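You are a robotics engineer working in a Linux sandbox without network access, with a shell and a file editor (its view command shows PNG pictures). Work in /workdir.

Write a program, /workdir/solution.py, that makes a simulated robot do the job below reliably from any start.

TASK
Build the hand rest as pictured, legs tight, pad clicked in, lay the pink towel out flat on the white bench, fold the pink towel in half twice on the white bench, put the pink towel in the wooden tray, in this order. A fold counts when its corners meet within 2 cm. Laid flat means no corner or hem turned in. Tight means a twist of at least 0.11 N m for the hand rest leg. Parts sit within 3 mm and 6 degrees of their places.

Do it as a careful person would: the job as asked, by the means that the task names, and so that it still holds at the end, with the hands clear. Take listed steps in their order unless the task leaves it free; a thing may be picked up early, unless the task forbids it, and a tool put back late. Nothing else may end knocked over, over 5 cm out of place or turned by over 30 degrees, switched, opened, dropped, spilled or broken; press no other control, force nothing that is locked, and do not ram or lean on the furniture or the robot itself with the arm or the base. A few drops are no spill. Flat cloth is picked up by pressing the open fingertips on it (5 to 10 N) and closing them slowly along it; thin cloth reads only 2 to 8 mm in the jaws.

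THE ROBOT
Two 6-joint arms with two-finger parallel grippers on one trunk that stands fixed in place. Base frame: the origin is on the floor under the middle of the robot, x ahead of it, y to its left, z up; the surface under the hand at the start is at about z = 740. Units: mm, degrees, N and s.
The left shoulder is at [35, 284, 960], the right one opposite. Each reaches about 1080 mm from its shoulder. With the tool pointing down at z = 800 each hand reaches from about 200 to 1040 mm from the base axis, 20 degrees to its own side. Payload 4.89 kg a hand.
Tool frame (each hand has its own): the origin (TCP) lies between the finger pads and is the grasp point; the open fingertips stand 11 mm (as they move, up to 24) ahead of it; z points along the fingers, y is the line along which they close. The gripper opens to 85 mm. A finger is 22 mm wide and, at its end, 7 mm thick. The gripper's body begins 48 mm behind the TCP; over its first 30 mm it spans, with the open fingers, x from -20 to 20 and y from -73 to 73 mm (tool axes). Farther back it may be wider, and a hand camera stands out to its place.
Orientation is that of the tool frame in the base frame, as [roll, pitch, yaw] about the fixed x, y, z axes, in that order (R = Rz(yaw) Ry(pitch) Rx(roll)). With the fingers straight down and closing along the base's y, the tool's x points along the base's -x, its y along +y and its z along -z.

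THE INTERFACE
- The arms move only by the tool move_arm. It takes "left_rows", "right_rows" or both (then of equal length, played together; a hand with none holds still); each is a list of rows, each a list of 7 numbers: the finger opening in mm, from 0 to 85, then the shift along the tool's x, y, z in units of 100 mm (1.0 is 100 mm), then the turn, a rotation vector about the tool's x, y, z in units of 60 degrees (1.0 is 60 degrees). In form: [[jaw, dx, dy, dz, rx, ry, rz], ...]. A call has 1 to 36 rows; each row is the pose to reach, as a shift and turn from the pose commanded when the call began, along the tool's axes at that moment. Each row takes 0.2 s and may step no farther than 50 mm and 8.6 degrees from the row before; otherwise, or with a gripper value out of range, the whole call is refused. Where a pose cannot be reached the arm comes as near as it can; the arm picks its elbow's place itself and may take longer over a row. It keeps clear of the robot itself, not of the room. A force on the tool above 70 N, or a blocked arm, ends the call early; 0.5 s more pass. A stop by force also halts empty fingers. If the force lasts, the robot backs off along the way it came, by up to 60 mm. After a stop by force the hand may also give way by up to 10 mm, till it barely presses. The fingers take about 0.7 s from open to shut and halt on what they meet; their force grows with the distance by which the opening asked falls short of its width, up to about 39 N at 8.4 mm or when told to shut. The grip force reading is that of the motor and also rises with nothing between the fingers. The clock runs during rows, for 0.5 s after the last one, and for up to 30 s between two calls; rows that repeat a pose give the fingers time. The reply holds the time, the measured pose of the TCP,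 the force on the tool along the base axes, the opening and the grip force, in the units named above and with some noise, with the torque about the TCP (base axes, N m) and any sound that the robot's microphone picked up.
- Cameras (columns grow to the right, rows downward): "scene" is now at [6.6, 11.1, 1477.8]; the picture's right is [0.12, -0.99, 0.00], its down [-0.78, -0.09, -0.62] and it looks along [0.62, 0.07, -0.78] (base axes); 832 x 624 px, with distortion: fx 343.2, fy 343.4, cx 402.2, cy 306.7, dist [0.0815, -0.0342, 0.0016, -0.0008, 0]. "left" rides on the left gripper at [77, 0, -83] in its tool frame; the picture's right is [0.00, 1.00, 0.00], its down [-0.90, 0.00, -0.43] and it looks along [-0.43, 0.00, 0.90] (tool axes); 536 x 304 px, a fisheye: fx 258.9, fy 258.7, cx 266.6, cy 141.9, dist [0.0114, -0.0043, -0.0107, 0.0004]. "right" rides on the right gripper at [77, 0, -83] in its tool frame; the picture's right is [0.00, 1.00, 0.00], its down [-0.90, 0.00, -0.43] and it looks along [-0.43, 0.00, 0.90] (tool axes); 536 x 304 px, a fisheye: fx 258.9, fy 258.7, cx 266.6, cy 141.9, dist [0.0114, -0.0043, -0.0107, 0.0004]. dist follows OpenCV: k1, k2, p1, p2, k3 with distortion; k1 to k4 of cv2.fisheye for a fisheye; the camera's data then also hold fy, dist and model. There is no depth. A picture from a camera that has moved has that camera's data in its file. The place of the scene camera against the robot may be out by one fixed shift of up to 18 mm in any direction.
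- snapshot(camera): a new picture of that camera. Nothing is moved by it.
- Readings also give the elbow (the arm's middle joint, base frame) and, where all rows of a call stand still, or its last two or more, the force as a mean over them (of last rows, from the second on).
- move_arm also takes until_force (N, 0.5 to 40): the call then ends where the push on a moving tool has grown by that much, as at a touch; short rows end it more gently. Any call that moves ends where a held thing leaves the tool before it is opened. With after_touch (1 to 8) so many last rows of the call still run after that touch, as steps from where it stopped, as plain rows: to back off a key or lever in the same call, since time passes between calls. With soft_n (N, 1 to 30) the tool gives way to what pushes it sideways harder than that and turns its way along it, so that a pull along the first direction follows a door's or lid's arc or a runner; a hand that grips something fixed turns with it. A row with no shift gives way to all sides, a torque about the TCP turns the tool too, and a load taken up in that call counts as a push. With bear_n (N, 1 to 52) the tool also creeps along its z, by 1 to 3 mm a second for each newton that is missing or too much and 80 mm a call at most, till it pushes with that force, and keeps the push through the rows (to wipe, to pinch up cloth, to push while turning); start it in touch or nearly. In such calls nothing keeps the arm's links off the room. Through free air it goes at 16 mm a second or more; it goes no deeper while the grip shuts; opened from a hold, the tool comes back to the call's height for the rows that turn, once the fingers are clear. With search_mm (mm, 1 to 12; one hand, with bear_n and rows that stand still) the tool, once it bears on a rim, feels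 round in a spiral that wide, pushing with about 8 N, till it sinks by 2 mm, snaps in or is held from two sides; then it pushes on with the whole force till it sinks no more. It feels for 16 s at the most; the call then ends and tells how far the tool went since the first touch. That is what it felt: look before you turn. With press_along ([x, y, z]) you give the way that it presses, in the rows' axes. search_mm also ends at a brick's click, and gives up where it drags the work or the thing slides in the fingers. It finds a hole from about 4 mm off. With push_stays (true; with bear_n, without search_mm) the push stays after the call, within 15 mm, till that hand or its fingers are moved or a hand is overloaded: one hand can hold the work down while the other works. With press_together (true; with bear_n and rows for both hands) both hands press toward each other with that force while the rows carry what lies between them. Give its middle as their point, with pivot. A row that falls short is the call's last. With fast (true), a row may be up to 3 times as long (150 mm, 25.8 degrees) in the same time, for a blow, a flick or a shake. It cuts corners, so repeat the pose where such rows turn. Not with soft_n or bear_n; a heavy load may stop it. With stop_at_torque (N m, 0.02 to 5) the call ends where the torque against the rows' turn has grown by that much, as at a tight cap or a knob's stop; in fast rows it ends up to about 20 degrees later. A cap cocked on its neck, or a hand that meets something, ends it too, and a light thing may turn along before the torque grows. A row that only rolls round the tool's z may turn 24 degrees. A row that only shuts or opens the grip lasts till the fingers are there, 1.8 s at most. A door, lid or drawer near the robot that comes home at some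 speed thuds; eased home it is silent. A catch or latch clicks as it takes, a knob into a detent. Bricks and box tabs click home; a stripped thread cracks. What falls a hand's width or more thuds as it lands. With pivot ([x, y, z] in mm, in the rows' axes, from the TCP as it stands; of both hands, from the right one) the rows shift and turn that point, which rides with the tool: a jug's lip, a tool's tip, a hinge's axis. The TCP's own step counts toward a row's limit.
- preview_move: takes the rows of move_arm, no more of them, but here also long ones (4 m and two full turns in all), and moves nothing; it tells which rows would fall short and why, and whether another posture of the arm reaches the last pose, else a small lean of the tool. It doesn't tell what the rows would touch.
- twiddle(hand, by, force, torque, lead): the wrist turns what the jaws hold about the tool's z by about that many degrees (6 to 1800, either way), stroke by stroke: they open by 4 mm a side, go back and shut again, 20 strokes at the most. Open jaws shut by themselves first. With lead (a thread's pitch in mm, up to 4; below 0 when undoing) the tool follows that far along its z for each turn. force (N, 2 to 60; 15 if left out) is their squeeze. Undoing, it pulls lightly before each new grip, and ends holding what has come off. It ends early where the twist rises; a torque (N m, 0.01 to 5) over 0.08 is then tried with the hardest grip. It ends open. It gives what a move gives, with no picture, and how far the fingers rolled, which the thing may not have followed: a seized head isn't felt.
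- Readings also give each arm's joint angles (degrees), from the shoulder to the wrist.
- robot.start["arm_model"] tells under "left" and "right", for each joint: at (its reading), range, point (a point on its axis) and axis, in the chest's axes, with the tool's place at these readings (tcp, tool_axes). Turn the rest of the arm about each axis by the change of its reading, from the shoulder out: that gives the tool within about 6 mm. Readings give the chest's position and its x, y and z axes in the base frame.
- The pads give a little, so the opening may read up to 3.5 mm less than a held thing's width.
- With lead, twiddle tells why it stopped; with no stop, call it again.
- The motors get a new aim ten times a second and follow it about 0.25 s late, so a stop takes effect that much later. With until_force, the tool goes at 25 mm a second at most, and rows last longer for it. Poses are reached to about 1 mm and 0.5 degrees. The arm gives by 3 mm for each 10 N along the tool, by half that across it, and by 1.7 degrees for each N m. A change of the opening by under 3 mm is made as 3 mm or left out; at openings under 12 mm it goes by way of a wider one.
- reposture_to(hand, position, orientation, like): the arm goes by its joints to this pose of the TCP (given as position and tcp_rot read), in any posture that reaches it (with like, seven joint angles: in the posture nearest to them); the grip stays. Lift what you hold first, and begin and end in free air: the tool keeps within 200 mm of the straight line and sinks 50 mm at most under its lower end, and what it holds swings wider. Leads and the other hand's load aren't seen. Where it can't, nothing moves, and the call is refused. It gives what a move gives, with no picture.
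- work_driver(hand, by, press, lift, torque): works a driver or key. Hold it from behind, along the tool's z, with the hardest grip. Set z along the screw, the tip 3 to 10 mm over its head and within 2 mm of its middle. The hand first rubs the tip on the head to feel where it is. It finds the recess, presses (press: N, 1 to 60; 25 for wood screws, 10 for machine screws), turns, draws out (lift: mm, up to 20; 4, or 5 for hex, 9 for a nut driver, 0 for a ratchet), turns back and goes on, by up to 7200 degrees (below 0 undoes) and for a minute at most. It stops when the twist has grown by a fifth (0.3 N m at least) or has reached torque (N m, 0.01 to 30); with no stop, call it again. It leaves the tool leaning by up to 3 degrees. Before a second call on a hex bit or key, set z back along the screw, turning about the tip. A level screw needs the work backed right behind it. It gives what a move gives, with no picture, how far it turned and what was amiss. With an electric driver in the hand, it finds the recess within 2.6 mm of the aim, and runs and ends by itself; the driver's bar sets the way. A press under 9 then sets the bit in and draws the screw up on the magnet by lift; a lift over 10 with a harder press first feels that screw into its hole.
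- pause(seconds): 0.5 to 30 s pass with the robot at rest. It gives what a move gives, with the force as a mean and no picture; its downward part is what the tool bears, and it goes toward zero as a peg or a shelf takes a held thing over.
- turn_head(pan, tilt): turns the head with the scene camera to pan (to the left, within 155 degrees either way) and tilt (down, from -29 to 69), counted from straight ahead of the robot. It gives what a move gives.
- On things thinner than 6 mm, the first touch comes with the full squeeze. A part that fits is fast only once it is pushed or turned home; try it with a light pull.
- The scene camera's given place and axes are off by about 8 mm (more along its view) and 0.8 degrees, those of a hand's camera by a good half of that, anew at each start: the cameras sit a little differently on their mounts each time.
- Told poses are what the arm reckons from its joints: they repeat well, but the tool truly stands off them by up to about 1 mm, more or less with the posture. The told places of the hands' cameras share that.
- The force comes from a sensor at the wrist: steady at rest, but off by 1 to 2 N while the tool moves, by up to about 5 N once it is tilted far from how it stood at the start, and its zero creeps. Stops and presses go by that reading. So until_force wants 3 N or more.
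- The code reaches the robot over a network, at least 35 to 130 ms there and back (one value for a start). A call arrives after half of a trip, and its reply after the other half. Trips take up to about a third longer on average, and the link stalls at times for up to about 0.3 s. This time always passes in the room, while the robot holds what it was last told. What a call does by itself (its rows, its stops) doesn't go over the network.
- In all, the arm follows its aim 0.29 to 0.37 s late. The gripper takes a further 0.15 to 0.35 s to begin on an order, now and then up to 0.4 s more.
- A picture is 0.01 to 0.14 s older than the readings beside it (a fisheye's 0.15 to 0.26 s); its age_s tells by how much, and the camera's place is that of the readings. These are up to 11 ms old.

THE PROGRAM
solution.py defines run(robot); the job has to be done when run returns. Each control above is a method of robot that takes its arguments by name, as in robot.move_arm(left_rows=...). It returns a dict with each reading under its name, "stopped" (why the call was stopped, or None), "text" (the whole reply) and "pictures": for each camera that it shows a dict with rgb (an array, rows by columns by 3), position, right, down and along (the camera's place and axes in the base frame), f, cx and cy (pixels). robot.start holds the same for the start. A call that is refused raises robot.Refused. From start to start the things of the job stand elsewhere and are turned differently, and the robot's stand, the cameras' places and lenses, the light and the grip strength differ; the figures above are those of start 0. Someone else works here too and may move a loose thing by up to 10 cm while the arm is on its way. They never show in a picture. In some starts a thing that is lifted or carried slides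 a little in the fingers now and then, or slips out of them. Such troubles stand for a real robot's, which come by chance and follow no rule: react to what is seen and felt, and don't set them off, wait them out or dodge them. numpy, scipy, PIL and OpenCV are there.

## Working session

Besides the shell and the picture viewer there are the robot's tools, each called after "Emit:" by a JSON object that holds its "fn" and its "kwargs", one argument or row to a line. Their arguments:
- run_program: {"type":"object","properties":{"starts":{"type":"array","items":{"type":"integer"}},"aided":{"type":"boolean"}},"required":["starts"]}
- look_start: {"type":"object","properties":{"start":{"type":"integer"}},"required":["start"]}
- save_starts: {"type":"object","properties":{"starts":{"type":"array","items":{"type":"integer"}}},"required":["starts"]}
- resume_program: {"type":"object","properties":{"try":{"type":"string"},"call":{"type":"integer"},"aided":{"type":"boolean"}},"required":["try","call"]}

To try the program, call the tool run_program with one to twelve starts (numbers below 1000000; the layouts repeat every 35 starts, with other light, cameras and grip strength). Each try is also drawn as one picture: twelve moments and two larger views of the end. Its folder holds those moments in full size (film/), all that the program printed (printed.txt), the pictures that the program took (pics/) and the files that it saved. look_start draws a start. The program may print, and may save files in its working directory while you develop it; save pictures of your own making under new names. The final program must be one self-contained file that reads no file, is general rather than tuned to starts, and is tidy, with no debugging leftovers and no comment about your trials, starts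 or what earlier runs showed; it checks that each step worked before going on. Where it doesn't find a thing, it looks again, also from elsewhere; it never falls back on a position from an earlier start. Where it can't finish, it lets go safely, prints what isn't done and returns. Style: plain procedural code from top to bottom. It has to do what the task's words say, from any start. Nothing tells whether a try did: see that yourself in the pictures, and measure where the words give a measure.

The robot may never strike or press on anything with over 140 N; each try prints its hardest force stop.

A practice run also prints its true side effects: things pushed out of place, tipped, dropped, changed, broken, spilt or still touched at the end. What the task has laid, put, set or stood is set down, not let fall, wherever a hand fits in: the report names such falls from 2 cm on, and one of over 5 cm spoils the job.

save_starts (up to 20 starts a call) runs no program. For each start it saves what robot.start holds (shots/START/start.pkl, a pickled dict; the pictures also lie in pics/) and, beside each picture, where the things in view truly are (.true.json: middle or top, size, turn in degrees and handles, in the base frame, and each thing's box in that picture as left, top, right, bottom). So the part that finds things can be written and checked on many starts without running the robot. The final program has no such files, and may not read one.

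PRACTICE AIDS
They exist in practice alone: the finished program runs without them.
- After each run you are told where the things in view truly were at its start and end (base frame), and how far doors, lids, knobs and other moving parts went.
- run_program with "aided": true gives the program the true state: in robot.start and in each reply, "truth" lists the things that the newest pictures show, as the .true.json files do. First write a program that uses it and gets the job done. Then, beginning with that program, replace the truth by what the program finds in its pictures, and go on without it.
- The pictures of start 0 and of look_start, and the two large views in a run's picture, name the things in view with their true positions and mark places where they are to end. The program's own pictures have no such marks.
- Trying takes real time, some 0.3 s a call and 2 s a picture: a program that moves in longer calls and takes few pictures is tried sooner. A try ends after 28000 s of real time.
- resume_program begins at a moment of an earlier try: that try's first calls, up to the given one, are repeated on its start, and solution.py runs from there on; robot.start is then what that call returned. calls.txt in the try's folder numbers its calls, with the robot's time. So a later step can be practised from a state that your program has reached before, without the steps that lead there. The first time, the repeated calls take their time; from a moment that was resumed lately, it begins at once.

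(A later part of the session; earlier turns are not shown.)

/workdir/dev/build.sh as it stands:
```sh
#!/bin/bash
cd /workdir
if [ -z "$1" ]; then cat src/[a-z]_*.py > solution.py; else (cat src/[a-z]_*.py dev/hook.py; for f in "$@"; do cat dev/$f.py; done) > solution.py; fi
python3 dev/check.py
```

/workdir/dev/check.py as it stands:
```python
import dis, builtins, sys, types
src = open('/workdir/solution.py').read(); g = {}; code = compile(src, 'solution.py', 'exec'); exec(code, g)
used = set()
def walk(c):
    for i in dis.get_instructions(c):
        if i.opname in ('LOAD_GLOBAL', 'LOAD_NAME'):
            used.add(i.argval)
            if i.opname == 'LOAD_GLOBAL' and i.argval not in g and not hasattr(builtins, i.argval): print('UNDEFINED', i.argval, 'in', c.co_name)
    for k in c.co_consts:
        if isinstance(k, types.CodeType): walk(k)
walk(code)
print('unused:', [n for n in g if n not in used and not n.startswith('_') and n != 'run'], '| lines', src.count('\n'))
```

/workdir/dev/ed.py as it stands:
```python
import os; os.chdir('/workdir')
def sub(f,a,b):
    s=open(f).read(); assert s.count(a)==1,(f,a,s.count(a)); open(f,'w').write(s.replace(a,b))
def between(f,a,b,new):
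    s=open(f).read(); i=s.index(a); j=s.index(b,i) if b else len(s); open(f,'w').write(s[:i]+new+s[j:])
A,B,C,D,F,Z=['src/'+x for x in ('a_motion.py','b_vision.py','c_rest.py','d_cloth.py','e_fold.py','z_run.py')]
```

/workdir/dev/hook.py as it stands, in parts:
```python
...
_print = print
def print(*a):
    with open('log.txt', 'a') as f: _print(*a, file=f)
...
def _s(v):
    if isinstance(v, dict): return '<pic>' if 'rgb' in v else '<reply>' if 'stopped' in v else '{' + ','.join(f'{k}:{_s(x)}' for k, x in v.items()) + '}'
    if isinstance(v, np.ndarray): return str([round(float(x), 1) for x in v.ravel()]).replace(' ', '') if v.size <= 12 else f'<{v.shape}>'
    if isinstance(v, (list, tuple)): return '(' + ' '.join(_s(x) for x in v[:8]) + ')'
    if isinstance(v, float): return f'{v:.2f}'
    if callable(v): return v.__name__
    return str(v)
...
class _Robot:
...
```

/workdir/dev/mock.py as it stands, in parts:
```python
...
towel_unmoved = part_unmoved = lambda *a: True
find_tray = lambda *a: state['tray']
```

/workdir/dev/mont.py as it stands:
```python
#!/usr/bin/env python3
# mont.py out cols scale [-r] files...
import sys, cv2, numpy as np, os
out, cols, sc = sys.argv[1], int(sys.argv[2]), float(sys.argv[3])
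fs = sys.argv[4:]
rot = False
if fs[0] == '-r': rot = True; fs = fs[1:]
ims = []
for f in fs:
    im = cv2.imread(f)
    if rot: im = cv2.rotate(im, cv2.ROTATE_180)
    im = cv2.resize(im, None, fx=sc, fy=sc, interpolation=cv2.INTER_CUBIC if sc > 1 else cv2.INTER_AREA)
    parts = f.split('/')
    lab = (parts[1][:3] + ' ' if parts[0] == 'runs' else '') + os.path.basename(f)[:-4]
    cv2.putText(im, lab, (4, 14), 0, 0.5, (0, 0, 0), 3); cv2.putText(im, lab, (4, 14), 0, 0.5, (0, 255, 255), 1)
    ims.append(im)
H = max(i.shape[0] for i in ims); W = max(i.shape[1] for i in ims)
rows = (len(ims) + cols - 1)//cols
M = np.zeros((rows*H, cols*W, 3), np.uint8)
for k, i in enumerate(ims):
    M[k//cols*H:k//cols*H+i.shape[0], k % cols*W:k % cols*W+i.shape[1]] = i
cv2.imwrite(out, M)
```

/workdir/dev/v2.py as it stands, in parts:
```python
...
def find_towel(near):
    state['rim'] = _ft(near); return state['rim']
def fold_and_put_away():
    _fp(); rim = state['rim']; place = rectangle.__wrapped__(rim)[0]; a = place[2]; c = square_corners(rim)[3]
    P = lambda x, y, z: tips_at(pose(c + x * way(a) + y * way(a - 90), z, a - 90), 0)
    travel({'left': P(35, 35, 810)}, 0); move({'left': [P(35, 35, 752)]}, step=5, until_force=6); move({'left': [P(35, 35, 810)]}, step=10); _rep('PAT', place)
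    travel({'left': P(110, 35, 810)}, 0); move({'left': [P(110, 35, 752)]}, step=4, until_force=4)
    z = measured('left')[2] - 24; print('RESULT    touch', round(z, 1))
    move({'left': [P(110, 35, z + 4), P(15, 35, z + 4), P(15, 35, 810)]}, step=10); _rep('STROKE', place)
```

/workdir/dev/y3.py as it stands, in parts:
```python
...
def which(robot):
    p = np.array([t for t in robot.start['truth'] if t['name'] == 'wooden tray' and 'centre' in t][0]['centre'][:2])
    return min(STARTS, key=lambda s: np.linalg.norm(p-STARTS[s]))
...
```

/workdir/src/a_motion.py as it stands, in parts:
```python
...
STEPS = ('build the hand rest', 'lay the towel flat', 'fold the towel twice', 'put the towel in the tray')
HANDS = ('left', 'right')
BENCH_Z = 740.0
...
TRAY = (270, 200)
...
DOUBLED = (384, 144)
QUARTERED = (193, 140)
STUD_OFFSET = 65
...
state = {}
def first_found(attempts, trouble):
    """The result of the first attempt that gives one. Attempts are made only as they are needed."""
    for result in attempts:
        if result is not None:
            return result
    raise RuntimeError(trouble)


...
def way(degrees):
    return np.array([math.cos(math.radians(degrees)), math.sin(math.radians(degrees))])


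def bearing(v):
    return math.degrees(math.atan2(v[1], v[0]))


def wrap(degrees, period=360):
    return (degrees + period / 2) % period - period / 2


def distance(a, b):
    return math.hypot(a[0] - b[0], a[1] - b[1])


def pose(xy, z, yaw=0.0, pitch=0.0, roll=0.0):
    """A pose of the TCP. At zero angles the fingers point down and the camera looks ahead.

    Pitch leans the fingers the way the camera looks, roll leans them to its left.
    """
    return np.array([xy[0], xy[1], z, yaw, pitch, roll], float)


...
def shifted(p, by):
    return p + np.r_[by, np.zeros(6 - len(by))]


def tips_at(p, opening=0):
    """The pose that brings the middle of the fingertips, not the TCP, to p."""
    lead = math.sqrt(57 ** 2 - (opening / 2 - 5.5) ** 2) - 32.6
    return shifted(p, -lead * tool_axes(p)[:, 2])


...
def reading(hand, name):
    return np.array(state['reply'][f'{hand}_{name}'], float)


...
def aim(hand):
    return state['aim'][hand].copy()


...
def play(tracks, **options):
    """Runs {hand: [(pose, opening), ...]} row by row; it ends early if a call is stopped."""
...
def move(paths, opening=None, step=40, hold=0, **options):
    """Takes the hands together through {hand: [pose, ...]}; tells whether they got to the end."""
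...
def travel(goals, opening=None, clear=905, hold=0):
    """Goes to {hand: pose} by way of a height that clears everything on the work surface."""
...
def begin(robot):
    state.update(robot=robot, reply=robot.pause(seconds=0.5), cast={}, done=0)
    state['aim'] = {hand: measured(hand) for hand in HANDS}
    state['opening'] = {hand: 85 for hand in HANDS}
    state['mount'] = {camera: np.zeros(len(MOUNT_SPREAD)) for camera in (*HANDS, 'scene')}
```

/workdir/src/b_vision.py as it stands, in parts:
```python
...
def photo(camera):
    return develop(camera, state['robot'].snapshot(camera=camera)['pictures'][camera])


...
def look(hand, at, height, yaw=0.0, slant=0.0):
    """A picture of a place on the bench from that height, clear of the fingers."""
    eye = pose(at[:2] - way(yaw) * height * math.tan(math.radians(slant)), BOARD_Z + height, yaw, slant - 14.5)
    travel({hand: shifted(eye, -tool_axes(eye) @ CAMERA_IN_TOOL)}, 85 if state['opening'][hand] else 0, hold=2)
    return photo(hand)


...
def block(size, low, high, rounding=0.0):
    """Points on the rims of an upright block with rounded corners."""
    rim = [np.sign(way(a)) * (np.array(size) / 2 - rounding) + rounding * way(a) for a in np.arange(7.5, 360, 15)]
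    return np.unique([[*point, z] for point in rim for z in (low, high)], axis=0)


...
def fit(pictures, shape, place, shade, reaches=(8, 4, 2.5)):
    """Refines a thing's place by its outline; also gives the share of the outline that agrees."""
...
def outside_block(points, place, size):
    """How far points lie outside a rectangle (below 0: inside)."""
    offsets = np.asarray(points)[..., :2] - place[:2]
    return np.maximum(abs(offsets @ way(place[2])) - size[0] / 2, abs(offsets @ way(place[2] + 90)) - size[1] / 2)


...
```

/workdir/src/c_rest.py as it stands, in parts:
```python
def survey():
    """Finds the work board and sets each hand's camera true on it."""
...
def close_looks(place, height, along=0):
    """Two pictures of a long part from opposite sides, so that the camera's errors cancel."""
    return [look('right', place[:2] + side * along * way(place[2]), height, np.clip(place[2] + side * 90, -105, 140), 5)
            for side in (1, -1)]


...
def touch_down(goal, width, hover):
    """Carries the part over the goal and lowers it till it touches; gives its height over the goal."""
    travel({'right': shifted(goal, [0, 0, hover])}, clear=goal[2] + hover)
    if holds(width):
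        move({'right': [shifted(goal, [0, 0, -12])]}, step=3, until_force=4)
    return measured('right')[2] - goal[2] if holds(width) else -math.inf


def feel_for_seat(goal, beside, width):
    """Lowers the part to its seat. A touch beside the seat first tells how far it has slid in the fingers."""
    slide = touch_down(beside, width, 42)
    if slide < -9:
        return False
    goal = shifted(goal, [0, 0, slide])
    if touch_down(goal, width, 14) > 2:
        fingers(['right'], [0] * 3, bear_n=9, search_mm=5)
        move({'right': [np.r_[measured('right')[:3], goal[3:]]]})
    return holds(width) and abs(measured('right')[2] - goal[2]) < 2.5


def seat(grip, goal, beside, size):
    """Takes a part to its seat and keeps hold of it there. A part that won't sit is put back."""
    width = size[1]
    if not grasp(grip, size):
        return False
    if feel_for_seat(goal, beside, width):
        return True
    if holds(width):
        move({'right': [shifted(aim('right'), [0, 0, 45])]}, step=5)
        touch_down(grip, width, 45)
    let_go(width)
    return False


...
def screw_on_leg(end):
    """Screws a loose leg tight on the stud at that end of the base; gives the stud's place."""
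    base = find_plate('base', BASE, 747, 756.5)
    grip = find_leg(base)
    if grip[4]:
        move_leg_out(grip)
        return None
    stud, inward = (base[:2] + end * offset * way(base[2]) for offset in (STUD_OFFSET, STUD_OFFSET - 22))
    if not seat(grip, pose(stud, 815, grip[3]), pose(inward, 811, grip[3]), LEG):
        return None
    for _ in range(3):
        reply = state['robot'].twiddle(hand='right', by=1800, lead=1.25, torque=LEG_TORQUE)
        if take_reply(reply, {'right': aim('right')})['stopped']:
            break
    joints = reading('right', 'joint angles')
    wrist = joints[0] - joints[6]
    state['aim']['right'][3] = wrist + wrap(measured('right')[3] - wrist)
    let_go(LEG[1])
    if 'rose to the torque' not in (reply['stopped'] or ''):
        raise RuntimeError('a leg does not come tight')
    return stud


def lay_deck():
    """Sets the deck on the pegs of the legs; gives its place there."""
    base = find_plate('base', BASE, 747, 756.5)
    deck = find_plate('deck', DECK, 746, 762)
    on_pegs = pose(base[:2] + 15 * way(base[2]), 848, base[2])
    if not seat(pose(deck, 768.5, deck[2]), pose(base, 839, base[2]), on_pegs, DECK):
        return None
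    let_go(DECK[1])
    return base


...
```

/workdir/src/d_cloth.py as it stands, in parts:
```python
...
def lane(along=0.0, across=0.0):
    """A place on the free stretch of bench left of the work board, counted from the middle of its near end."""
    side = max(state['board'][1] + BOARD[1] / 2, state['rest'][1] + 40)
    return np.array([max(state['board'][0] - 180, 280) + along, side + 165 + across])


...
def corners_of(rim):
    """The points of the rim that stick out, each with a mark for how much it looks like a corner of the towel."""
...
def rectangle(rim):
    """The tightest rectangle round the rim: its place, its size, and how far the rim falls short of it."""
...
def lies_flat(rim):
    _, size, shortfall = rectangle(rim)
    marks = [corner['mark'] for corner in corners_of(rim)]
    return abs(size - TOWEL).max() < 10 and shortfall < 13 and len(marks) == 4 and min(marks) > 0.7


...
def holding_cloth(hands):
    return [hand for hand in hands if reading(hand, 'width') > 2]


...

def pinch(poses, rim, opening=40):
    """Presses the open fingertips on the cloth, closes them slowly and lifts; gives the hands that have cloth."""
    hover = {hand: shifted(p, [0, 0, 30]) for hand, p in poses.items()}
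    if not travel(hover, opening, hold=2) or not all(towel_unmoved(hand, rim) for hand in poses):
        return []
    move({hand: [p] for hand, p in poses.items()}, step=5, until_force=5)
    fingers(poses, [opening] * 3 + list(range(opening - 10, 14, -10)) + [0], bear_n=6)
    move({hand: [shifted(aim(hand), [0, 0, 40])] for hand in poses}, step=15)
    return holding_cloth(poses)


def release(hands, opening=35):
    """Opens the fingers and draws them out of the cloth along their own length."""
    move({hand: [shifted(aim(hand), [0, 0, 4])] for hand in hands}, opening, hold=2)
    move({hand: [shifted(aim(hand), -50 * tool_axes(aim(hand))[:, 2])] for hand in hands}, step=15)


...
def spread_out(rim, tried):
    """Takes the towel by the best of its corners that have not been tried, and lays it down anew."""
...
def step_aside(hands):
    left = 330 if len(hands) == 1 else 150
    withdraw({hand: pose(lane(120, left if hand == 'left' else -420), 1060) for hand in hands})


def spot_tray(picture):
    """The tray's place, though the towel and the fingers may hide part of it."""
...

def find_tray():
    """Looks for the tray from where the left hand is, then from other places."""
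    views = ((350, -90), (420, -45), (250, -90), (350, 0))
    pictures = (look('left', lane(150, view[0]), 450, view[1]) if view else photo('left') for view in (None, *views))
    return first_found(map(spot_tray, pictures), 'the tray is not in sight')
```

```bash
cd /workdir; grep -h RESULT runs/034*/log.txt | cut -c8-
```

```text
(400, -295) | near l ok ok ok | near r ok ok ok | fold2 ok ok ok ok
(400, -245) | near l ok ok ok | near r ok ok ok | fold2 ok ok ok ok
(450, -245) | near l ok ok ok | near r ok ok ok | fold2 ok ok ok ok
(450, -195) | near l ok ok l4:body+r4:joint_3_at_its | near r ok ok ok | fold2 ok ok ok ok
(450, -145) | near l ok r4:joint_3_at_its l4:body+r4:joint_3_at_its | near r ok ok ok | fold2 ok ok ok ok
(500, -245) | near l ok ok r4:joint_3_at_its | near r ok ok ok | fold2 ok ok ok ok
(500, -195) | near l ok ok r4:joint_3_at_its | near r ok ok ok | fold2 ok ok ok ok
(500, -145) | near l ok r4:joint_3_at_its r4:joint_3_at_its | near r ok ok ok | fold2 ok ok ok ok
(550, -245) | near l ok ok r4:joint_3_at_its | near r ok ok ok | fold2 ok ok ok ok
(550, -145) | near l r4:joint_3_at_its r4:joint_3_at_its r4:joint_3_at_its | near r ok ok ok | fold2 ok ok ok ok
(600, -345) | near l ok ok r4:joint_3_at_its | near r ok ok ok | fold2 ok ok ok ok
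(600, -195) | near l r4:joint_3_at_its r4:joint_3_at_its r4:joint_3_at_its | near r ok ok ok | fold2 ok ok ok ok
```

```bash
cd /workdir; python3 - <<'E'
import json
last=None
for l in open('runs/032_start174/towel.jsonl'):
    n,t=json.loads(l); s=str([[int(v) for v in c] for c in t['corners']])
    if s!=last: print(n,s,t['top_z'])
    last=s
E
python3 dev/mont.py w/m.png 2 0.9 runs/032_start174/pics/{332,342,354,365}_left.png
```

```text
0 [[308, 137, 759], [332, 5, 754], [513, 32, 753], [497, 165, 749]] 771.0
10 [[308, 137, 759], [332, 5, 755], [513, 32, 753], [497, 165, 749]] 771.0
11 [[309, 135, 759], [343, 4, 760], [499, 29, 758], [498, 163, 749]] 785.0
12 [[310, 126, 759], [347, 0, 771], [494, 28, 780], [493, 161, 750]] 811.0
13 [[310, 126, 759], [348, -1, 771], [494, 28, 780], [493, 161, 750]] 811.0
14 [[311, 114, 759], [355, -7, 784], [492, 26, 798], [497, 151, 757]] 828.0
15 [[318, 64, 759], [363, -57, 784], [499, -23, 798], [504, 102, 757]] 828.0
16 [[320, 57, 759], [357, -72, 758], [508, -43, 766], [502, 94, 750]] 797.0
17 [[320, 57, 759], [356, -72, 758], [508, -43, 766], [502, 94, 750]] 797.0
18 [[320, 56, 759], [350, -74, 752], [522, -44, 753], [502, 93, 750]] 784.0
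19 [[320, 56, 759], [349, -74, 751], [523, -44, 752], [508, 89, 745]] 771.0
27 [[320, 56, 759], [349, -74, 751], [524, -44, 752], [508, 89, 745]] 771.0
28 [[320, 55, 759], [357, -73, 758], [514, -44, 759], [507, 90, 746]] 786.0
29 [[321, 50, 758], [362, -76, 765], [510, -44, 784], [508, 85, 757]] 812.0
30 [[321, 50, 758], [362, -76, 764], [510, -44, 784], [508, 85, 757]] 812.0
31 [[326, 40, 753], [384, -65, 805], [505, -17, 834], [511, 73, 754]] 865.0
32 [[346, 72, 837], [395, -18, 910], [506, 57, 910], [486, 103, 841]] 967.0
33 [[393, 469, 837], [437, 378, 911], [552, 449, 911], [533, 498, 843]] 968.0
34 [[393, 468, 836], [436, 377, 913], [551, 449, 910], [533, 496, 842]] 968.0
35 [[381, 454, 762], [433, 377, 841], [551, 449, 838], [533, 498, 772]] 895.0
36 [[375, 460, 766], [434, 341, 786], [544, 372, 836], [541, 487, 768]] 862.0
37 [[382, 455, 752], [406, 332, 800], [553, 341, 803], [557, 465, 762]] 831.0
38 [[381, 434, 770], [412, 306, 776], [559, 319, 777], [561, 450, 752]] 807.0
40 [[380, 437, 766], [407, 307, 764], [563, 315, 757], [561, 450, 751]] 789.0
41 [[380, 436, 766], [406, 307, 764], [564, 315, 757], [561, 450, 751]] 788.0
```

View /workdir/w/m.png

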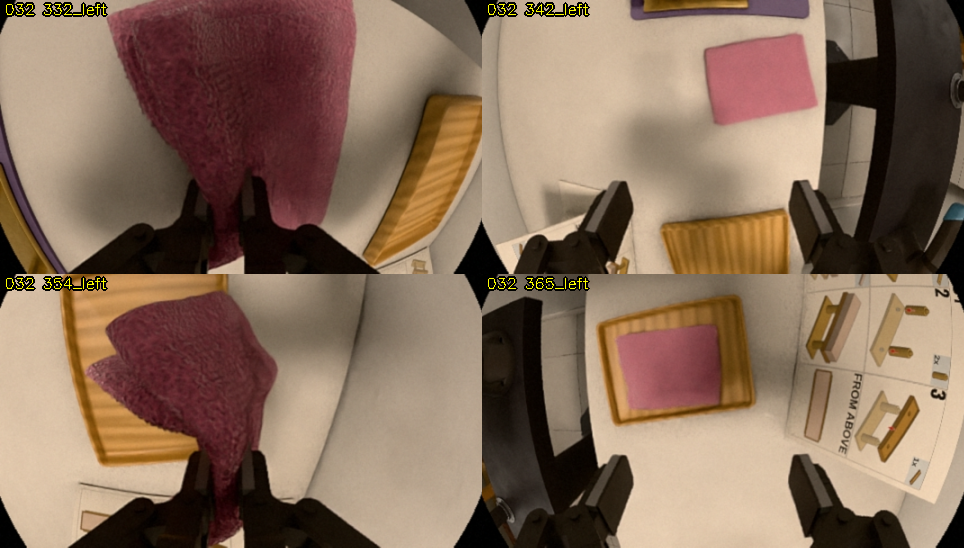

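```bash
cd /workdir; cp -r src src_v1; cat > src/e_fold.py <<'E'


# ---------------------------------------------------------------- folding

TRIM = {'near': 7, 'far': 1, 'steady': True, 'inset': 22, 'w': 40, 'roll': 6, 'off': 80, 'dy': 3, 'drag': 802, 'x': -8}


def square_corners(rim):
    """The corners of a towel that lies as a rectangle: near right, far right, far left, near left."""
    yaw = rectangle(rim)[0][2]
    points = np.array([corner['point'] for corner in corners_of(rim)])
    return np.array([points[np.argmax(points @ way(yaw + turn))] for turn in (-135, -45, 45, 135)])


def folds_in(rim):
    """How often the towel is neatly folded in half, going by its outline; None if it lies any other way."""
    _, size, shortfall = rectangle(rim)
    if lies_flat(rim):
        return 0
    if abs(size - DOUBLED).max() < 10 and shortfall < 20:
        return 1
    if abs(size - QUARTERED).max() < 16 and shortfall < 24:
        return 2
    return None


def put_back(hands):
    if hands:
        move({hand: [shifted(aim(hand), [0, 0, -25])] for hand in hands}, step=15)
        release(hands)


def fold_lengthwise(rim):
    """Lifts the flat towel by both ends of its middle line. The long hems touch down first and are dragged straight.

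    The line is taken a little askew, which offsets the creep of the inner layer in the second fold.
    """
    corners = square_corners(rim)
    near, far = corners[[0, 3]].mean(0), corners[[1, 2]].mean(0)
    line = np.r_[near, bearing(far - near)]
    spots = {'right': (20, -TRIM['near']), 'left': (distance(near, far) - 20, -TRIM['far'])}
    hands = pinch({hand: tips_at(pose(beside(line, *spot), 747, line[2]), 40) for hand, spot in spots.items()}, rim)
    if len(hands) < 2:
        put_back(hands)
        return
    stages = [(0, 925, 0), (-115, 925, -30), (-115, 879, -30), (-30, 837, -30), (15, 815, -30), (65, 755, -30)]
    carry({hand: [tips_at(pose(lane(along, across), z, 0, 0, lean)) for across, z, lean in stages]
           for hand, (along, _) in spots.items()}, 18)
    release(hands)


def hem_poses(corner, along, z, lean, stagger=0, opening=0):
    """Both hands on the short hems of the doubled towel. The right one closes along them, so that they spring flat."""
    return {'right': tips_at(pose(beside(corner, along, TRIM['inset']), z, corner[2], lean, TRIM['roll']), opening),
            'left': tips_at(pose(beside(corner, along - stagger, 124), z, corner[2] - 90, 19 - TRIM['roll'], lean), opening)}


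def fold_across(rim):
    """Takes the far end of the doubled towel over to the near end. Let go short of it, the hems unroll onto it."""
    ends = square_corners(rim)[:2]
    near, far = (np.r_[end, bearing(ends[1] - ends[0])] for end in ends)
    hands = pinch(hem_poses(far, -10, 750, 0, 12, TRIM['w']), rim, TRIM['w'], from_outside=TRIM['steady'])
    if len(hands) < 2 or reading('right', 'width') < 5:
        put_back(hands)
        return
    far[:2] = beside(far, 0, 13 * TRIM['steady'])
    near[:2] = beside(near, 0, TRIM['dy'])
    stages = [hem_poses(far, -60, 835, 0, 12 + 8 * TRIM['steady']), hem_poses(far, -150, 870, 10, 6), hem_poses(far, -215, 850, 15),
              hem_poses(near, TRIM['off'] + 25, 802, 15), hem_poses(near, TRIM['off'], 772, 15)]
    carry({hand: [stage[hand] for stage in stages] for hand in hands}, 18)
    release(hands)


def put_in_tray(rim):
    """Draws the towel over the tray's rim by its closed edge, low, since the layers would shift if it hung.

    Tells whether it then lies folded in the tray.
    """
    tray = state['tray'] = find_tray()
    _, _, far, near = square_corners(rim)
    edge = np.r_[(near + far) / 2, bearing(far - near)]
    hands = pinch({'left': tips_at(pose(beside(edge, TRIM['x'], -15), 748, edge[2], 0, -12), 60)}, rim, 60, from_outside=True)
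    if not hands or reading('left', 'width') < 9:
        put_back(hands)
        return False
    stages = [(-190, TRIM['drag']), (0, TRIM['drag']), (34, 770)]
    carry({'left': [tips_at(pose(beside(tray, TRIM['x'], across), z, tray[2], 0, -12)) for across, z in stages]}, 18)
    release(hands, 60)
    tray = state['tray'] = find_tray()
    rim = find_towel(tray[:2])
    return folds_in(rim) == 2 and outside_block(rim, tray, TRAY).max() < 0


def in_lane(rim):
    return outside_block(rim, np.r_[lane(205), 0], (470, 370)).max() < 0 and abs(rectangle(rim)[0][2]) < 25


def fold_and_put_away():
    """Each look at the towel decides the next move. A fold that has come out badly is spread out and made anew."""
    tried, expected = [], 0
    for _ in range(40):
        rim = find_towel(lane(170))
        folds = folds_in(rim)
        if folds is None or folds > expected or not in_lane(rim):
            state['done'], expected = 1, 0
            spread_out(rim, tried)
        elif folds < 2:
            state['done'], expected = 2, folds + 1
            (fold_lengthwise, fold_across)[folds](rim)
            step_aside(HANDS)
        else:
            state['done'] = 3
            if put_in_tray(rim):
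                return
    raise RuntimeError('the towel does not come right')
E
python3 - <<'E'
exec(open('dev/ed.py').read())
sub(A,'''def pose(xy, z,''','''def beside(place, along, across=0.0):
    """A point counted from a place [x, y, yaw], along it and to its left."""
    return place[:2] + along * way(place[2]) + across * way(place[2] + 90)


def pose(xy, z,''')
s=open(C).read()
s=s.replace('def feel_for_seat(goal, beside, width)','def feel_for_seat(goal, probe, width)').replace('touch_down(beside, width','touch_down(probe, width').replace('def seat(grip, goal, beside, size)','def seat(grip, goal, probe, size)').replace('feel_for_seat(goal, beside, width)','feel_for_seat(goal, probe, width)')
s=s.replace("place[:2] + side * along * way(place[2])","beside(place, side * along)").replace("(base[:2] + end * offset * way(base[2]) for offset in (STUD_OFFSET, STUD_OFFSET - 22))","beside(base, end * STUD_OFFSET), beside(base, end * (STUD_OFFSET - 22))").replace("base[:2] + 15 * way(base[2])","beside(base, 15)")
open(C,'w').write(s)
between(D,'def pinch(poses, rim','def release(','''def pinch(poses, rim, opening=40, from_outside=False):
    """Presses the open fingertips on the cloth, closes them slowly and lifts; gives the hands that have cloth.

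    From outside, the hand moves so that its inner finger stands still and the rest of the towel stays as it is.
    """
    hover = {hand: shifted(p, [0, 0, 35]) for hand, p in poses.items()}
    if not travel(hover, opening, hold=2) or not all(towel_unmoved(hand, rim) for hand in poses):
        return []
    move({hand: [p] for hand, p in poses.items()}, step=5, until_force=5)
    tracks, step = {}, 5 if from_outside else 10
    for hand, p in poses.items():
        inward = way(p[3] + 90) * np.sign((rim.mean(0) - p[:2]) @ way(p[3] + 90)) * from_outside
        tracks[hand] = [(shifted(aim(hand), inward * (opening - max(jaw, 14)) / 2), jaw)
                        for jaw in (opening, opening, *range(opening, 14, -step), 0)]
    play(tracks, bear_n=6)
    move({hand: [shifted(aim(hand), [0, 0, 40])] for hand in poses}, step=15)
    return holding_cloth(poses)


''')
between(D,'def find_tray():',None,'''def find_tray():
    views = ((350, -90), (420, -45), (250, -90), (350, 0))
    return first_found((spot_tray(look('left', lane(150, across), 450, yaw)) for across, yaw in views),
                       'the tray is not in sight')
''')
sub(Z,'''        fold_and_put_away()
''','''        fold_and_put_away()
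        state['done'] = len(STEPS)
''')
E
cat > dev/r4.py <<'E'
_fi = folds_in; _t0 = _time.time(); _LIMIT = [55]; _cycle = [0]
def folds_in(rim):
    f = _fi(rim); t = _json.loads(open('towel.jsonl').readlines()[-1])[1]; C = np.array(t['own_corners'])
    place, size, short = rectangle.__wrapped__(rim); D = np.linalg.norm(C[:, None, :2] - C[:, :2], axis=2)
    msg = f'RESULT f={f} {size[0]:.0f}x{size[1]:.0f} s{short:.0f} top{t["top_z"]-700:.0f}'
    last = state.pop('last', None); a = place[2]; R = np.array([[*way(a), 0], [*way(a-90), 0], [0, 0, 1]]); J = lambda v: _json.dumps(np.round(v).astype(int).tolist()).replace(' ', '')
    if last == 'fold_lengthwise':
        o = np.lexsort((C[:, 2], C[:, 0] > C[:, 0].mean())); state['order'] = o[[0, 1, 3, 2]]; msg += f' F1 {J(R @ (C[o[1]]-C[o[0]]))} {J(R @ (C[o[3]]-C[o[2]]))} yaw {a:.0f}'; state['near0'] = C[o[0]]
        if f == 1: msg += ' vis ' + J((square_corners(rim)[:2] - [C[o[:2], :2].mean(0), C[o[2:], :2].mean(0)]) @ R[:2, :2].T)
    elif last in ('fold_across', 'put_in_tray'):
        K = C[state['order']]; tr = state['tray']
        msg += f' {"F2" if last == "fold_across" else "TR"} w{state.get("widths")} spread {D.max():.0f} ' + J(((K - K[0]) @ R.T)[1:])
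        msg += f' off {J(R[:2, :2] @ (place - tr)[:2])} {wrap(a - tr[2], 180):.0f}/{tr[2]:.0f}' if last == 'put_in_tray' else f' slid {J(R[:2] @ (K[0] - state["near0"]))} {a:.0f}'
        if LENIENT and f is None and D.max() < 60 and size[0] < 240 and short < 45: f = 2
    if last not in ('spread_out', None): print(msg)
    return f
def _mark(name):
    f = globals()[name]
    def g(*a):
        if _time.time() - _t0 > 60 * _LIMIT[0] and name in ('spread_out', 'fold_lengthwise'): raise RuntimeError('dev time limit')
        if name == 'fold_lengthwise': variant(state['V'] + _cycle[0] * 5); _cycle[0] += 1
        state['last'] = name; return f(*a)
    globals()[name] = g
for _name in ('spread_out', 'fold_lengthwise', 'fold_across', 'put_in_tray'): _mark(_name)
_pinch = pinch
def pinch(poses, *a, **k):
    r = _pinch(poses, *a, **k); state['widths'] = '/'.join('%.0f' % reading(h, 'width') for h in poses); return r
_gu = give_up
def give_up(t):
    if 'dev time' not in str(t): print('RESULT GIVEUP', _tb.format_exc()[-600:]); _print('GIVEUP', t); _gu(t)
E
cat > dev/v3.py <<'E'
LENIENT = True
def variant(V):
    TRIM.update([dict(steady=False, inset=22, w=40, roll=6, dy=3), dict(steady=True, inset=22, w=40, roll=6, dy=10), dict(steady=True, inset=19, w=45, roll=12, dy=13)][V % 3])
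    TRIM.update([dict(near=6.5, far=1.5), dict(near=8, far=0)][V % 2]); TRIM['drag'] = [796, 808][V // 2 % 2]
    print('RESULT variant P%d' % (V % 3), TRIM['near'], TRIM['drag'])
_carry = carry
def carry(paths, step):
    for n, goals in enumerate(zip(*paths.values())):
        _carry({h: [g] for h, g in zip(paths, goals)}, step)
        if state.get('last') == 'put_in_tray' and n < 2:
            p = photo('left')
            if n == 0: r = fit.__wrapped__([p], block(TRAY, BENCH_Z, 768), state['tray'], yellowness); print('TRAYFIT', _s(r[0] - state['tray']), _s(r[1]))
def run(robot):
    state['V'] = LAYOUTS.index(which(robot)); begin(_Robot(robot))
    try:
        survey(); state['rest'] = np.r_[state['board'][:2] + [45, 92], 0]; state['tray'] = find_tray()
        while True: fold_and_put_away()
    except (RuntimeError, robot.Refused) as t: give_up(t)
LAYOUTS = [17, 25, 11, 6, 19, 30, 2, 15, 3, 20, 27, 10]
E
bash dev/build.sh which r4 v3; cat dev/mock.py | head -30; cat /tmp/m.py
```

```text
unused: [] | lines 1158
# dry run with a kinematic fake robot: catches crashes and row-limit violations only
import sys, os; os.chdir('/tmp'); exec(open('/workdir/solution.py').read())
class Mock:
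    Refused = ValueError
    def __init__(s):
        s.P = {h: np.array([500., 200 if h == 'left' else -200, 1020]) for h in HANDS}; s.R = {h: FINGERS_DOWN.copy() for h in HANDS}; s.w = {h: 85 for h in HANDS}; s.t = 0; s.start = s.rep(); s.thing = 4
    def rep(s, stop=None):
        r = {'t': s.t, 'stopped': stop, 'text': 'snap'}
        for h in HANDS: r.update({h+'_position': s.P[h].tolist(), h+'_tcp_rot': Rotation.from_matrix(s.R[h]).as_euler('xyz', degrees=True).tolist(), h+'_wrist_force': [0, 0, 0], h+'_width': s.w[h], h+'_joint angles': [0]*7})
        return r
    def pause(s, **k): return s.rep()
    def preview_move(s, **k): return s.rep()
    def twiddle(s, **k): return s.rep('rose to the torque')
    def move_arm(s, **k):
        for h in HANDS:
            if h+'_rows' not in k: continue
            P0, R0 = s.P[h].copy(), s.R[h].copy(); n = len(k[h+'_rows']); assert n <= 36
            for r in k[h+'_rows']:
                P = P0+R0@r[1:4]*100; R = R0@Rotation.from_rotvec(np.array(r[4:])*60, degrees=True).as_matrix()
                assert np.linalg.norm(P-s.P[h]) <= 50 and np.degrees(Rotation.from_matrix(R.T@s.R[h]).magnitude()) <= 8.6 and 0 <= r[0] <= 85
                s.P[h], s.R[h], s.w[h] = P, R, max(r[0], s.thing)
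        s.t += n*.2+.5
        if k.get('until_force') == 3: return s.rep('force')
        return s.rep()
m = Mock(); begin(m); state.update(board=np.array([550., -245, 0]), rest=np.array([595., -153, 0]), tray=np.array([534., 455, 17]))
def rect(c, a, b):
    K = np.array([(-a, -b), (a, -b), (a, b), (-a, b), (-a, -b)])/2+c
    return np.vstack([np.linspace(p, q, int(distance(p, q)/2), endpoint=False) for p, q in zip(K, K[1:])])
towel_unmoved = part_unmoved = lambda *a: True
find_tray = lambda *a: state['tray']
exec(open('/workdir/dev/mock.py').read())
fold_lengthwise(rect(lane(200), 381, 279)); step_aside(HANDS); m.thing = 8
fold_across(rect(lane(190, 42), 384, 144)); step_aside(HANDS); m.thing = 16
put_in_tray(rect(lane(110, 35), 195, 144)); print(aim('left'), m.t)
print([in_lane(r) for r in (rect(lane(200), 381, 279), rect(lane(190, 42), 384, 144), rect(lane(110, 35), 195, 144))])
spread_out(rect(lane(260), 279, 381), []); spread_out(rect(state['tray'][:2], 150, 120), []); state['opening']['left'] = 0; give_up('test')
```

```bash
cd /workdir && ls && wc -l src/*.py && cat src/e_fold.py
```

```text
dev
pics
runs
shots
solution.py
src
src_v1
start0
w
  195 src/a_motion.py
  214 src/b_vision.py
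  235 src/c_rest.py
  264 src/d_cloth.py
  115 src/e_fold.py
   30 src/z_run.py
 1053 total


# ---------------------------------------------------------------- folding

TRIM = {'near': 7, 'far': 1, 'steady': True, 'inset': 22, 'w': 40, 'roll': 6, 'off': 80, 'dy': 3, 'drag': 802, 'x': -8}


def square_corners(rim):
    """The corners of a towel that lies as a rectangle: near right, far right, far left, near left."""
    yaw = rectangle(rim)[0][2]
    points = np.array([corner['point'] for corner in corners_of(rim)])
    return np.array([points[np.argmax(points @ way(yaw + turn))] for turn in (-135, -45, 45, 135)])


def folds_in(rim):
    """How often the towel is neatly folded in half, going by its outline; None if it lies any other way."""
    _, size, shortfall = rectangle(rim)
    if lies_flat(rim):
        return 0
    if abs(size - DOUBLED).max() < 10 and shortfall < 20:
        return 1
    if abs(size - QUARTERED).max() < 16 and shortfall < 24:
        return 2
    return None


def put_back(hands):
    if hands:
        move({hand: [shifted(aim(hand), [0, 0, -25])] for hand in hands}, step=15)
        release(hands)


def fold_lengthwise(rim):
    """Lifts the flat towel by both ends of its middle line. The long hems touch down first and are dragged straight.

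    The line is taken a little askew, which offsets the creep of the inner layer in the second fold.
    """
    corners = square_corners(rim)
    near, far = corners[[0, 3]].mean(0), corners[[1, 2]].mean(0)
    line = np.r_[near, bearing(far - near)]
    spots = {'right': (20, -TRIM['near']), 'left': (distance(near, far) - 20, -TRIM['far'])}
    hands = pinch({hand: tips_at(pose(beside(line, *spot), 747, line[2]), 40) for hand, spot in spots.items()}, rim)
    if len(hands) < 2:
        put_back(hands)
        return
    stages = [(0, 925, 0), (-115, 925, -30), (-115, 879, -30), (-30, 837, -30), (15, 815, -30), (65, 755, -30)]
    carry({hand: [tips_at(pose(lane(along, across), z, 0, 0, lean)) for across, z, lean in stages]
           for hand, (along, _) in spots.items()}, 18)
    release(hands)


def hem_poses(corner, along, z, lean, stagger=0, opening=0):
    """Both hands on the short hems of the doubled towel. The right one closes along them, so that they spring flat."""
    return {'right': tips_at(pose(beside(corner, along, TRIM['inset']), z, corner[2], lean, TRIM['roll']), opening),
            'left': tips_at(pose(beside(corner, along - stagger, 124), z, corner[2] - 90, 19 - TRIM['roll'], lean), opening)}


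def fold_across(rim):
    """Takes the far end of the doubled towel over to the near end. Let go short of it, the hems unroll onto it."""
    ends = square_corners(rim)[:2]
    near, far = (np.r_[end, bearing(ends[1] - ends[0])] for end in ends)
    hands = pinch(hem_poses(far, -10, 750, 0, 12, TRIM['w']), rim, TRIM['w'], from_outside=TRIM['steady'])
    if len(hands) < 2 or reading('right', 'width') < 5:
        put_back(hands)
        return
    far[:2] = beside(far, 0, 13 * TRIM['steady'])
    near[:2] = beside(near, 0, TRIM['dy'])
    stages = [hem_poses(far, -60, 835, 0, 12 + 8 * TRIM['steady']), hem_poses(far, -150, 870, 10, 6), hem_poses(far, -215, 850, 15),
              hem_poses(near, TRIM['off'] + 25, 802, 15), hem_poses(near, TRIM['off'], 772, 15)]
    carry({hand: [stage[hand] for stage in stages] for hand in hands}, 18)
    release(hands)


def put_in_tray(rim):
    """Draws the towel over the tray's rim by its closed edge, low, since the layers would shift if it hung.

    Tells whether it then lies folded in the tray.
    """
    tray = state['tray'] = find_tray()
    _, _, far, near = square_corners(rim)
    edge = np.r_[(near + far) / 2, bearing(far - near)]
    hands = pinch({'left': tips_at(pose(beside(edge, TRIM['x'], -15), 748, edge[2], 0, -12), 60)}, rim, 60, from_outside=True)
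    if not hands or reading('left', 'width') < 9:
        put_back(hands)
        return False
    stages = [(-190, TRIM['drag']), (0, TRIM['drag']), (34, 770)]
    carry({'left': [tips_at(pose(beside(tray, TRIM['x'], across), z, tray[2], 0, -12)) for across, z in stages]}, 18)
    release(hands, 60)
    tray = state['tray'] = find_tray()
    rim = find_towel(tray[:2])
    return folds_in(rim) == 2 and outside_block(rim, tray, TRAY).max() < 0


def in_lane(rim):
    return outside_block(rim, np.r_[lane(205), 0], (470, 370)).max() < 0 and abs(rectangle(rim)[0][2]) < 25


def fold_and_put_away():
    """Each look at the towel decides the next move. A fold that has come out badly is spread out and made anew."""
    tried, expected = [], 0
    for _ in range(40):
        rim = find_towel(lane(170))
        folds = folds_in(rim)
        if folds is None or folds > expected or not in_lane(rim):
            state['done'], expected = 1, 0
            spread_out(rim, tried)
        elif folds < 2:
            state['done'], expected = 2, folds + 1
            (fold_lengthwise, fold_across)[folds](rim)
            step_aside(HANDS)
        else:
            state['done'] = 3
            if put_in_tray(rim):
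                return
    raise RuntimeError('the towel does not come right')
```

```bash
cd /workdir && cat dev/build.sh && cat dev/r4.py dev/v3.py dev/which.py && cat /tmp/m.py
```

```text
#!/bin/bash
cd /workdir
if [ -z "$1" ]; then cat src/[a-z]_*.py > solution.py; else (cat src/[a-z]_*.py dev/hook.py; for f in "$@"; do cat dev/$f.py; done) > solution.py; fi
python3 dev/check.py
_fi = folds_in; _t0 = _time.time(); _LIMIT = [55]; _cycle = [0]
def folds_in(rim):
    f = _fi(rim); t = _json.loads(open('towel.jsonl').readlines()[-1])[1]; C = np.array(t['own_corners'])
    place, size, short = rectangle.__wrapped__(rim); D = np.linalg.norm(C[:, None, :2] - C[:, :2], axis=2)
    msg = f'RESULT f={f} {size[0]:.0f}x{size[1]:.0f} s{short:.0f} top{t["top_z"]-700:.0f}'
    last = state.pop('last', None); a = place[2]; R = np.array([[*way(a), 0], [*way(a-90), 0], [0, 0, 1]]); J = lambda v: _json.dumps(np.round(v).astype(int).tolist()).replace(' ', '')
    if last == 'fold_lengthwise':
        o = np.lexsort((C[:, 2], C[:, 0] > C[:, 0].mean())); state['order'] = o[[0, 1, 3, 2]]; msg += f' F1 {J(R @ (C[o[1]]-C[o[0]]))} {J(R @ (C[o[3]]-C[o[2]]))} yaw {a:.0f}'; state['near0'] = C[o[0]]
        if f == 1: msg += ' vis ' + J((square_corners(rim)[:2] - [C[o[:2], :2].mean(0), C[o[2:], :2].mean(0)]) @ R[:2, :2].T)
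    elif last in ('fold_across', 'put_in_tray'):
        K = C[state['order']]; tr = state['tray']
        msg += f' {"F2" if last == "fold_across" else "TR"} w{state.get("widths")} spread {D.max():.0f} ' + J(((K - K[0]) @ R.T)[1:])
        msg += f' off {J(R[:2, :2] @ (place - tr)[:2])} {wrap(a - tr[2], 180):.0f}/{tr[2]:.0f}' if last == 'put_in_tray' else f' slid {J(R[:2] @ (K[0] - state["near0"]))} {a:.0f}'
        if LENIENT and f is None and D.max() < 60 and size[0] < 240 and short < 45: f = 2
    if last not in ('spread_out', None): print(msg)
    return f
def _mark(name):
    f = globals()[name]
    def g(*a):
        if _time.time() - _t0 > 60 * _LIMIT[0] and name in ('spread_out', 'fold_lengthwise'): raise RuntimeError('dev time limit')
        if name == 'fold_lengthwise': variant(state['V'] + _cycle[0] * 5); _cycle[0] += 1
        state['last'] = name; return f(*a)
    globals()[name] = g
for _name in ('spread_out', 'fold_lengthwise', 'fold_across', 'put_in_tray'): _mark(_name)
_pinch = pinch
def pinch(poses, *a, **k):
    r = _pinch(poses, *a, **k); state['widths'] = '/'.join('%.0f' % reading(h, 'width') for h in poses); return r
_gu = give_up
def give_up(t):
    if 'dev time' not in str(t): print('RESULT GIVEUP', _tb.format_exc()[-600:]); _print('GIVEUP', t); _gu(t)
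LENIENT = True
def variant(V):
    TRIM.update([dict(steady=False, inset=22, w=40, roll=6, dy=3), dict(steady=True, inset=22, w=40, roll=6, dy=10), dict(steady=True, inset=19, w=45, roll=12, dy=13)][V % 3])
    TRIM.update([dict(near=6.5, far=1.5), dict(near=8, far=0)][V % 2]); TRIM['drag'] = [796, 808][V // 2 % 2]
    print('RESULT variant P%d' % (V % 3), TRIM['near'], TRIM['drag'])
_carry = carry
def carry(paths, step):
    for n, goals in enumerate(zip(*paths.values())):
        _carry({h: [g] for h, g in zip(paths, goals)}, step)
        if state.get('last') == 'put_in_tray' and n < 2:
            p = photo('left')
            if n == 0: r = fit.__wrapped__([p], block(TRAY, BENCH_Z, 768), state['tray'], yellowness); print('TRAYFIT', _s(r[0] - state['tray']), _s(r[1]))
def run(robot):
    state['V'] = LAYOUTS.index(which(robot)); begin(_Robot(robot))
    try:
        survey(); state['rest'] = np.r_[state['board'][:2] + [45, 92], 0]; state['tray'] = find_tray()
        while True: fold_and_put_away()
    except (RuntimeError, robot.Refused) as t: give_up(t)
LAYOUTS = [17, 25, 11, 6, 19, 30, 2, 15, 3, 20, 27, 10]
STARTS = {0: [534.0, 455.0], 1: [527.0, 393.0], 2: [538.0, 502.0], 3: [489.0, 362.0], 4: [504.0, 504.0], 5: [475.0, 437.0], 6: [382.0, 307.0], 7: [583.0, 401.0], 8: [505.0, 545.0], 9: [503.0, 459.0], 10: [531.0, 380.0], 11: [610.0, 482.0], 12: [561.0, 460.0], 13: [495.0, 567.0], 14: [569.0, 373.0], 15: [479.0, 342.0], 16: [515.0, 518.0], 17: [459.0, 530.0], 18: [518.0, 337.0], 19: [399.0, 386.0], 20: [626.0, 356.0], 21: [435.0, 495.0], 22: [537.0, 417.0], 23: [497.0, 481.0], 24: [508.0, 450.0], 25: [534.0, 546.0], 26: [420.0, 452.0], 27: [536.0, 347.0], 28: [540.0, 508.0], 29: [551.0, 352.0], 30: [457.0, 451.0], 31: [536.0, 386.0], 32: [557.0, 322.0], 33: [498.0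, 409.0], 34: [484.0, 389.0]}
def which(robot):
    p = np.array([t for t in robot.start['truth'] if t['name'] == 'wooden tray' and 'centre' in t][0]['centre'][:2])
    return min(STARTS, key=lambda s: np.linalg.norm(p-STARTS[s]))
exec(open('/workdir/dev/mock.py').read())
fold_lengthwise(rect(lane(200), 381, 279)); step_aside(HANDS); m.thing = 8
fold_across(rect(lane(190, 42), 384, 144)); step_aside(HANDS); m.thing = 16
put_in_tray(rect(lane(110, 35), 195, 144)); print(aim('left'), m.t)
print([in_lane(r) for r in (rect(lane(200), 381, 279), rect(lane(190, 42), 384, 144), rect(lane(110, 35), 195, 144))])
spread_out(rect(lane(260), 279, 381), []); spread_out(rect(state['tray'][:2], 150, 120), []); state['opening']['left'] = 0; give_up('test')
```

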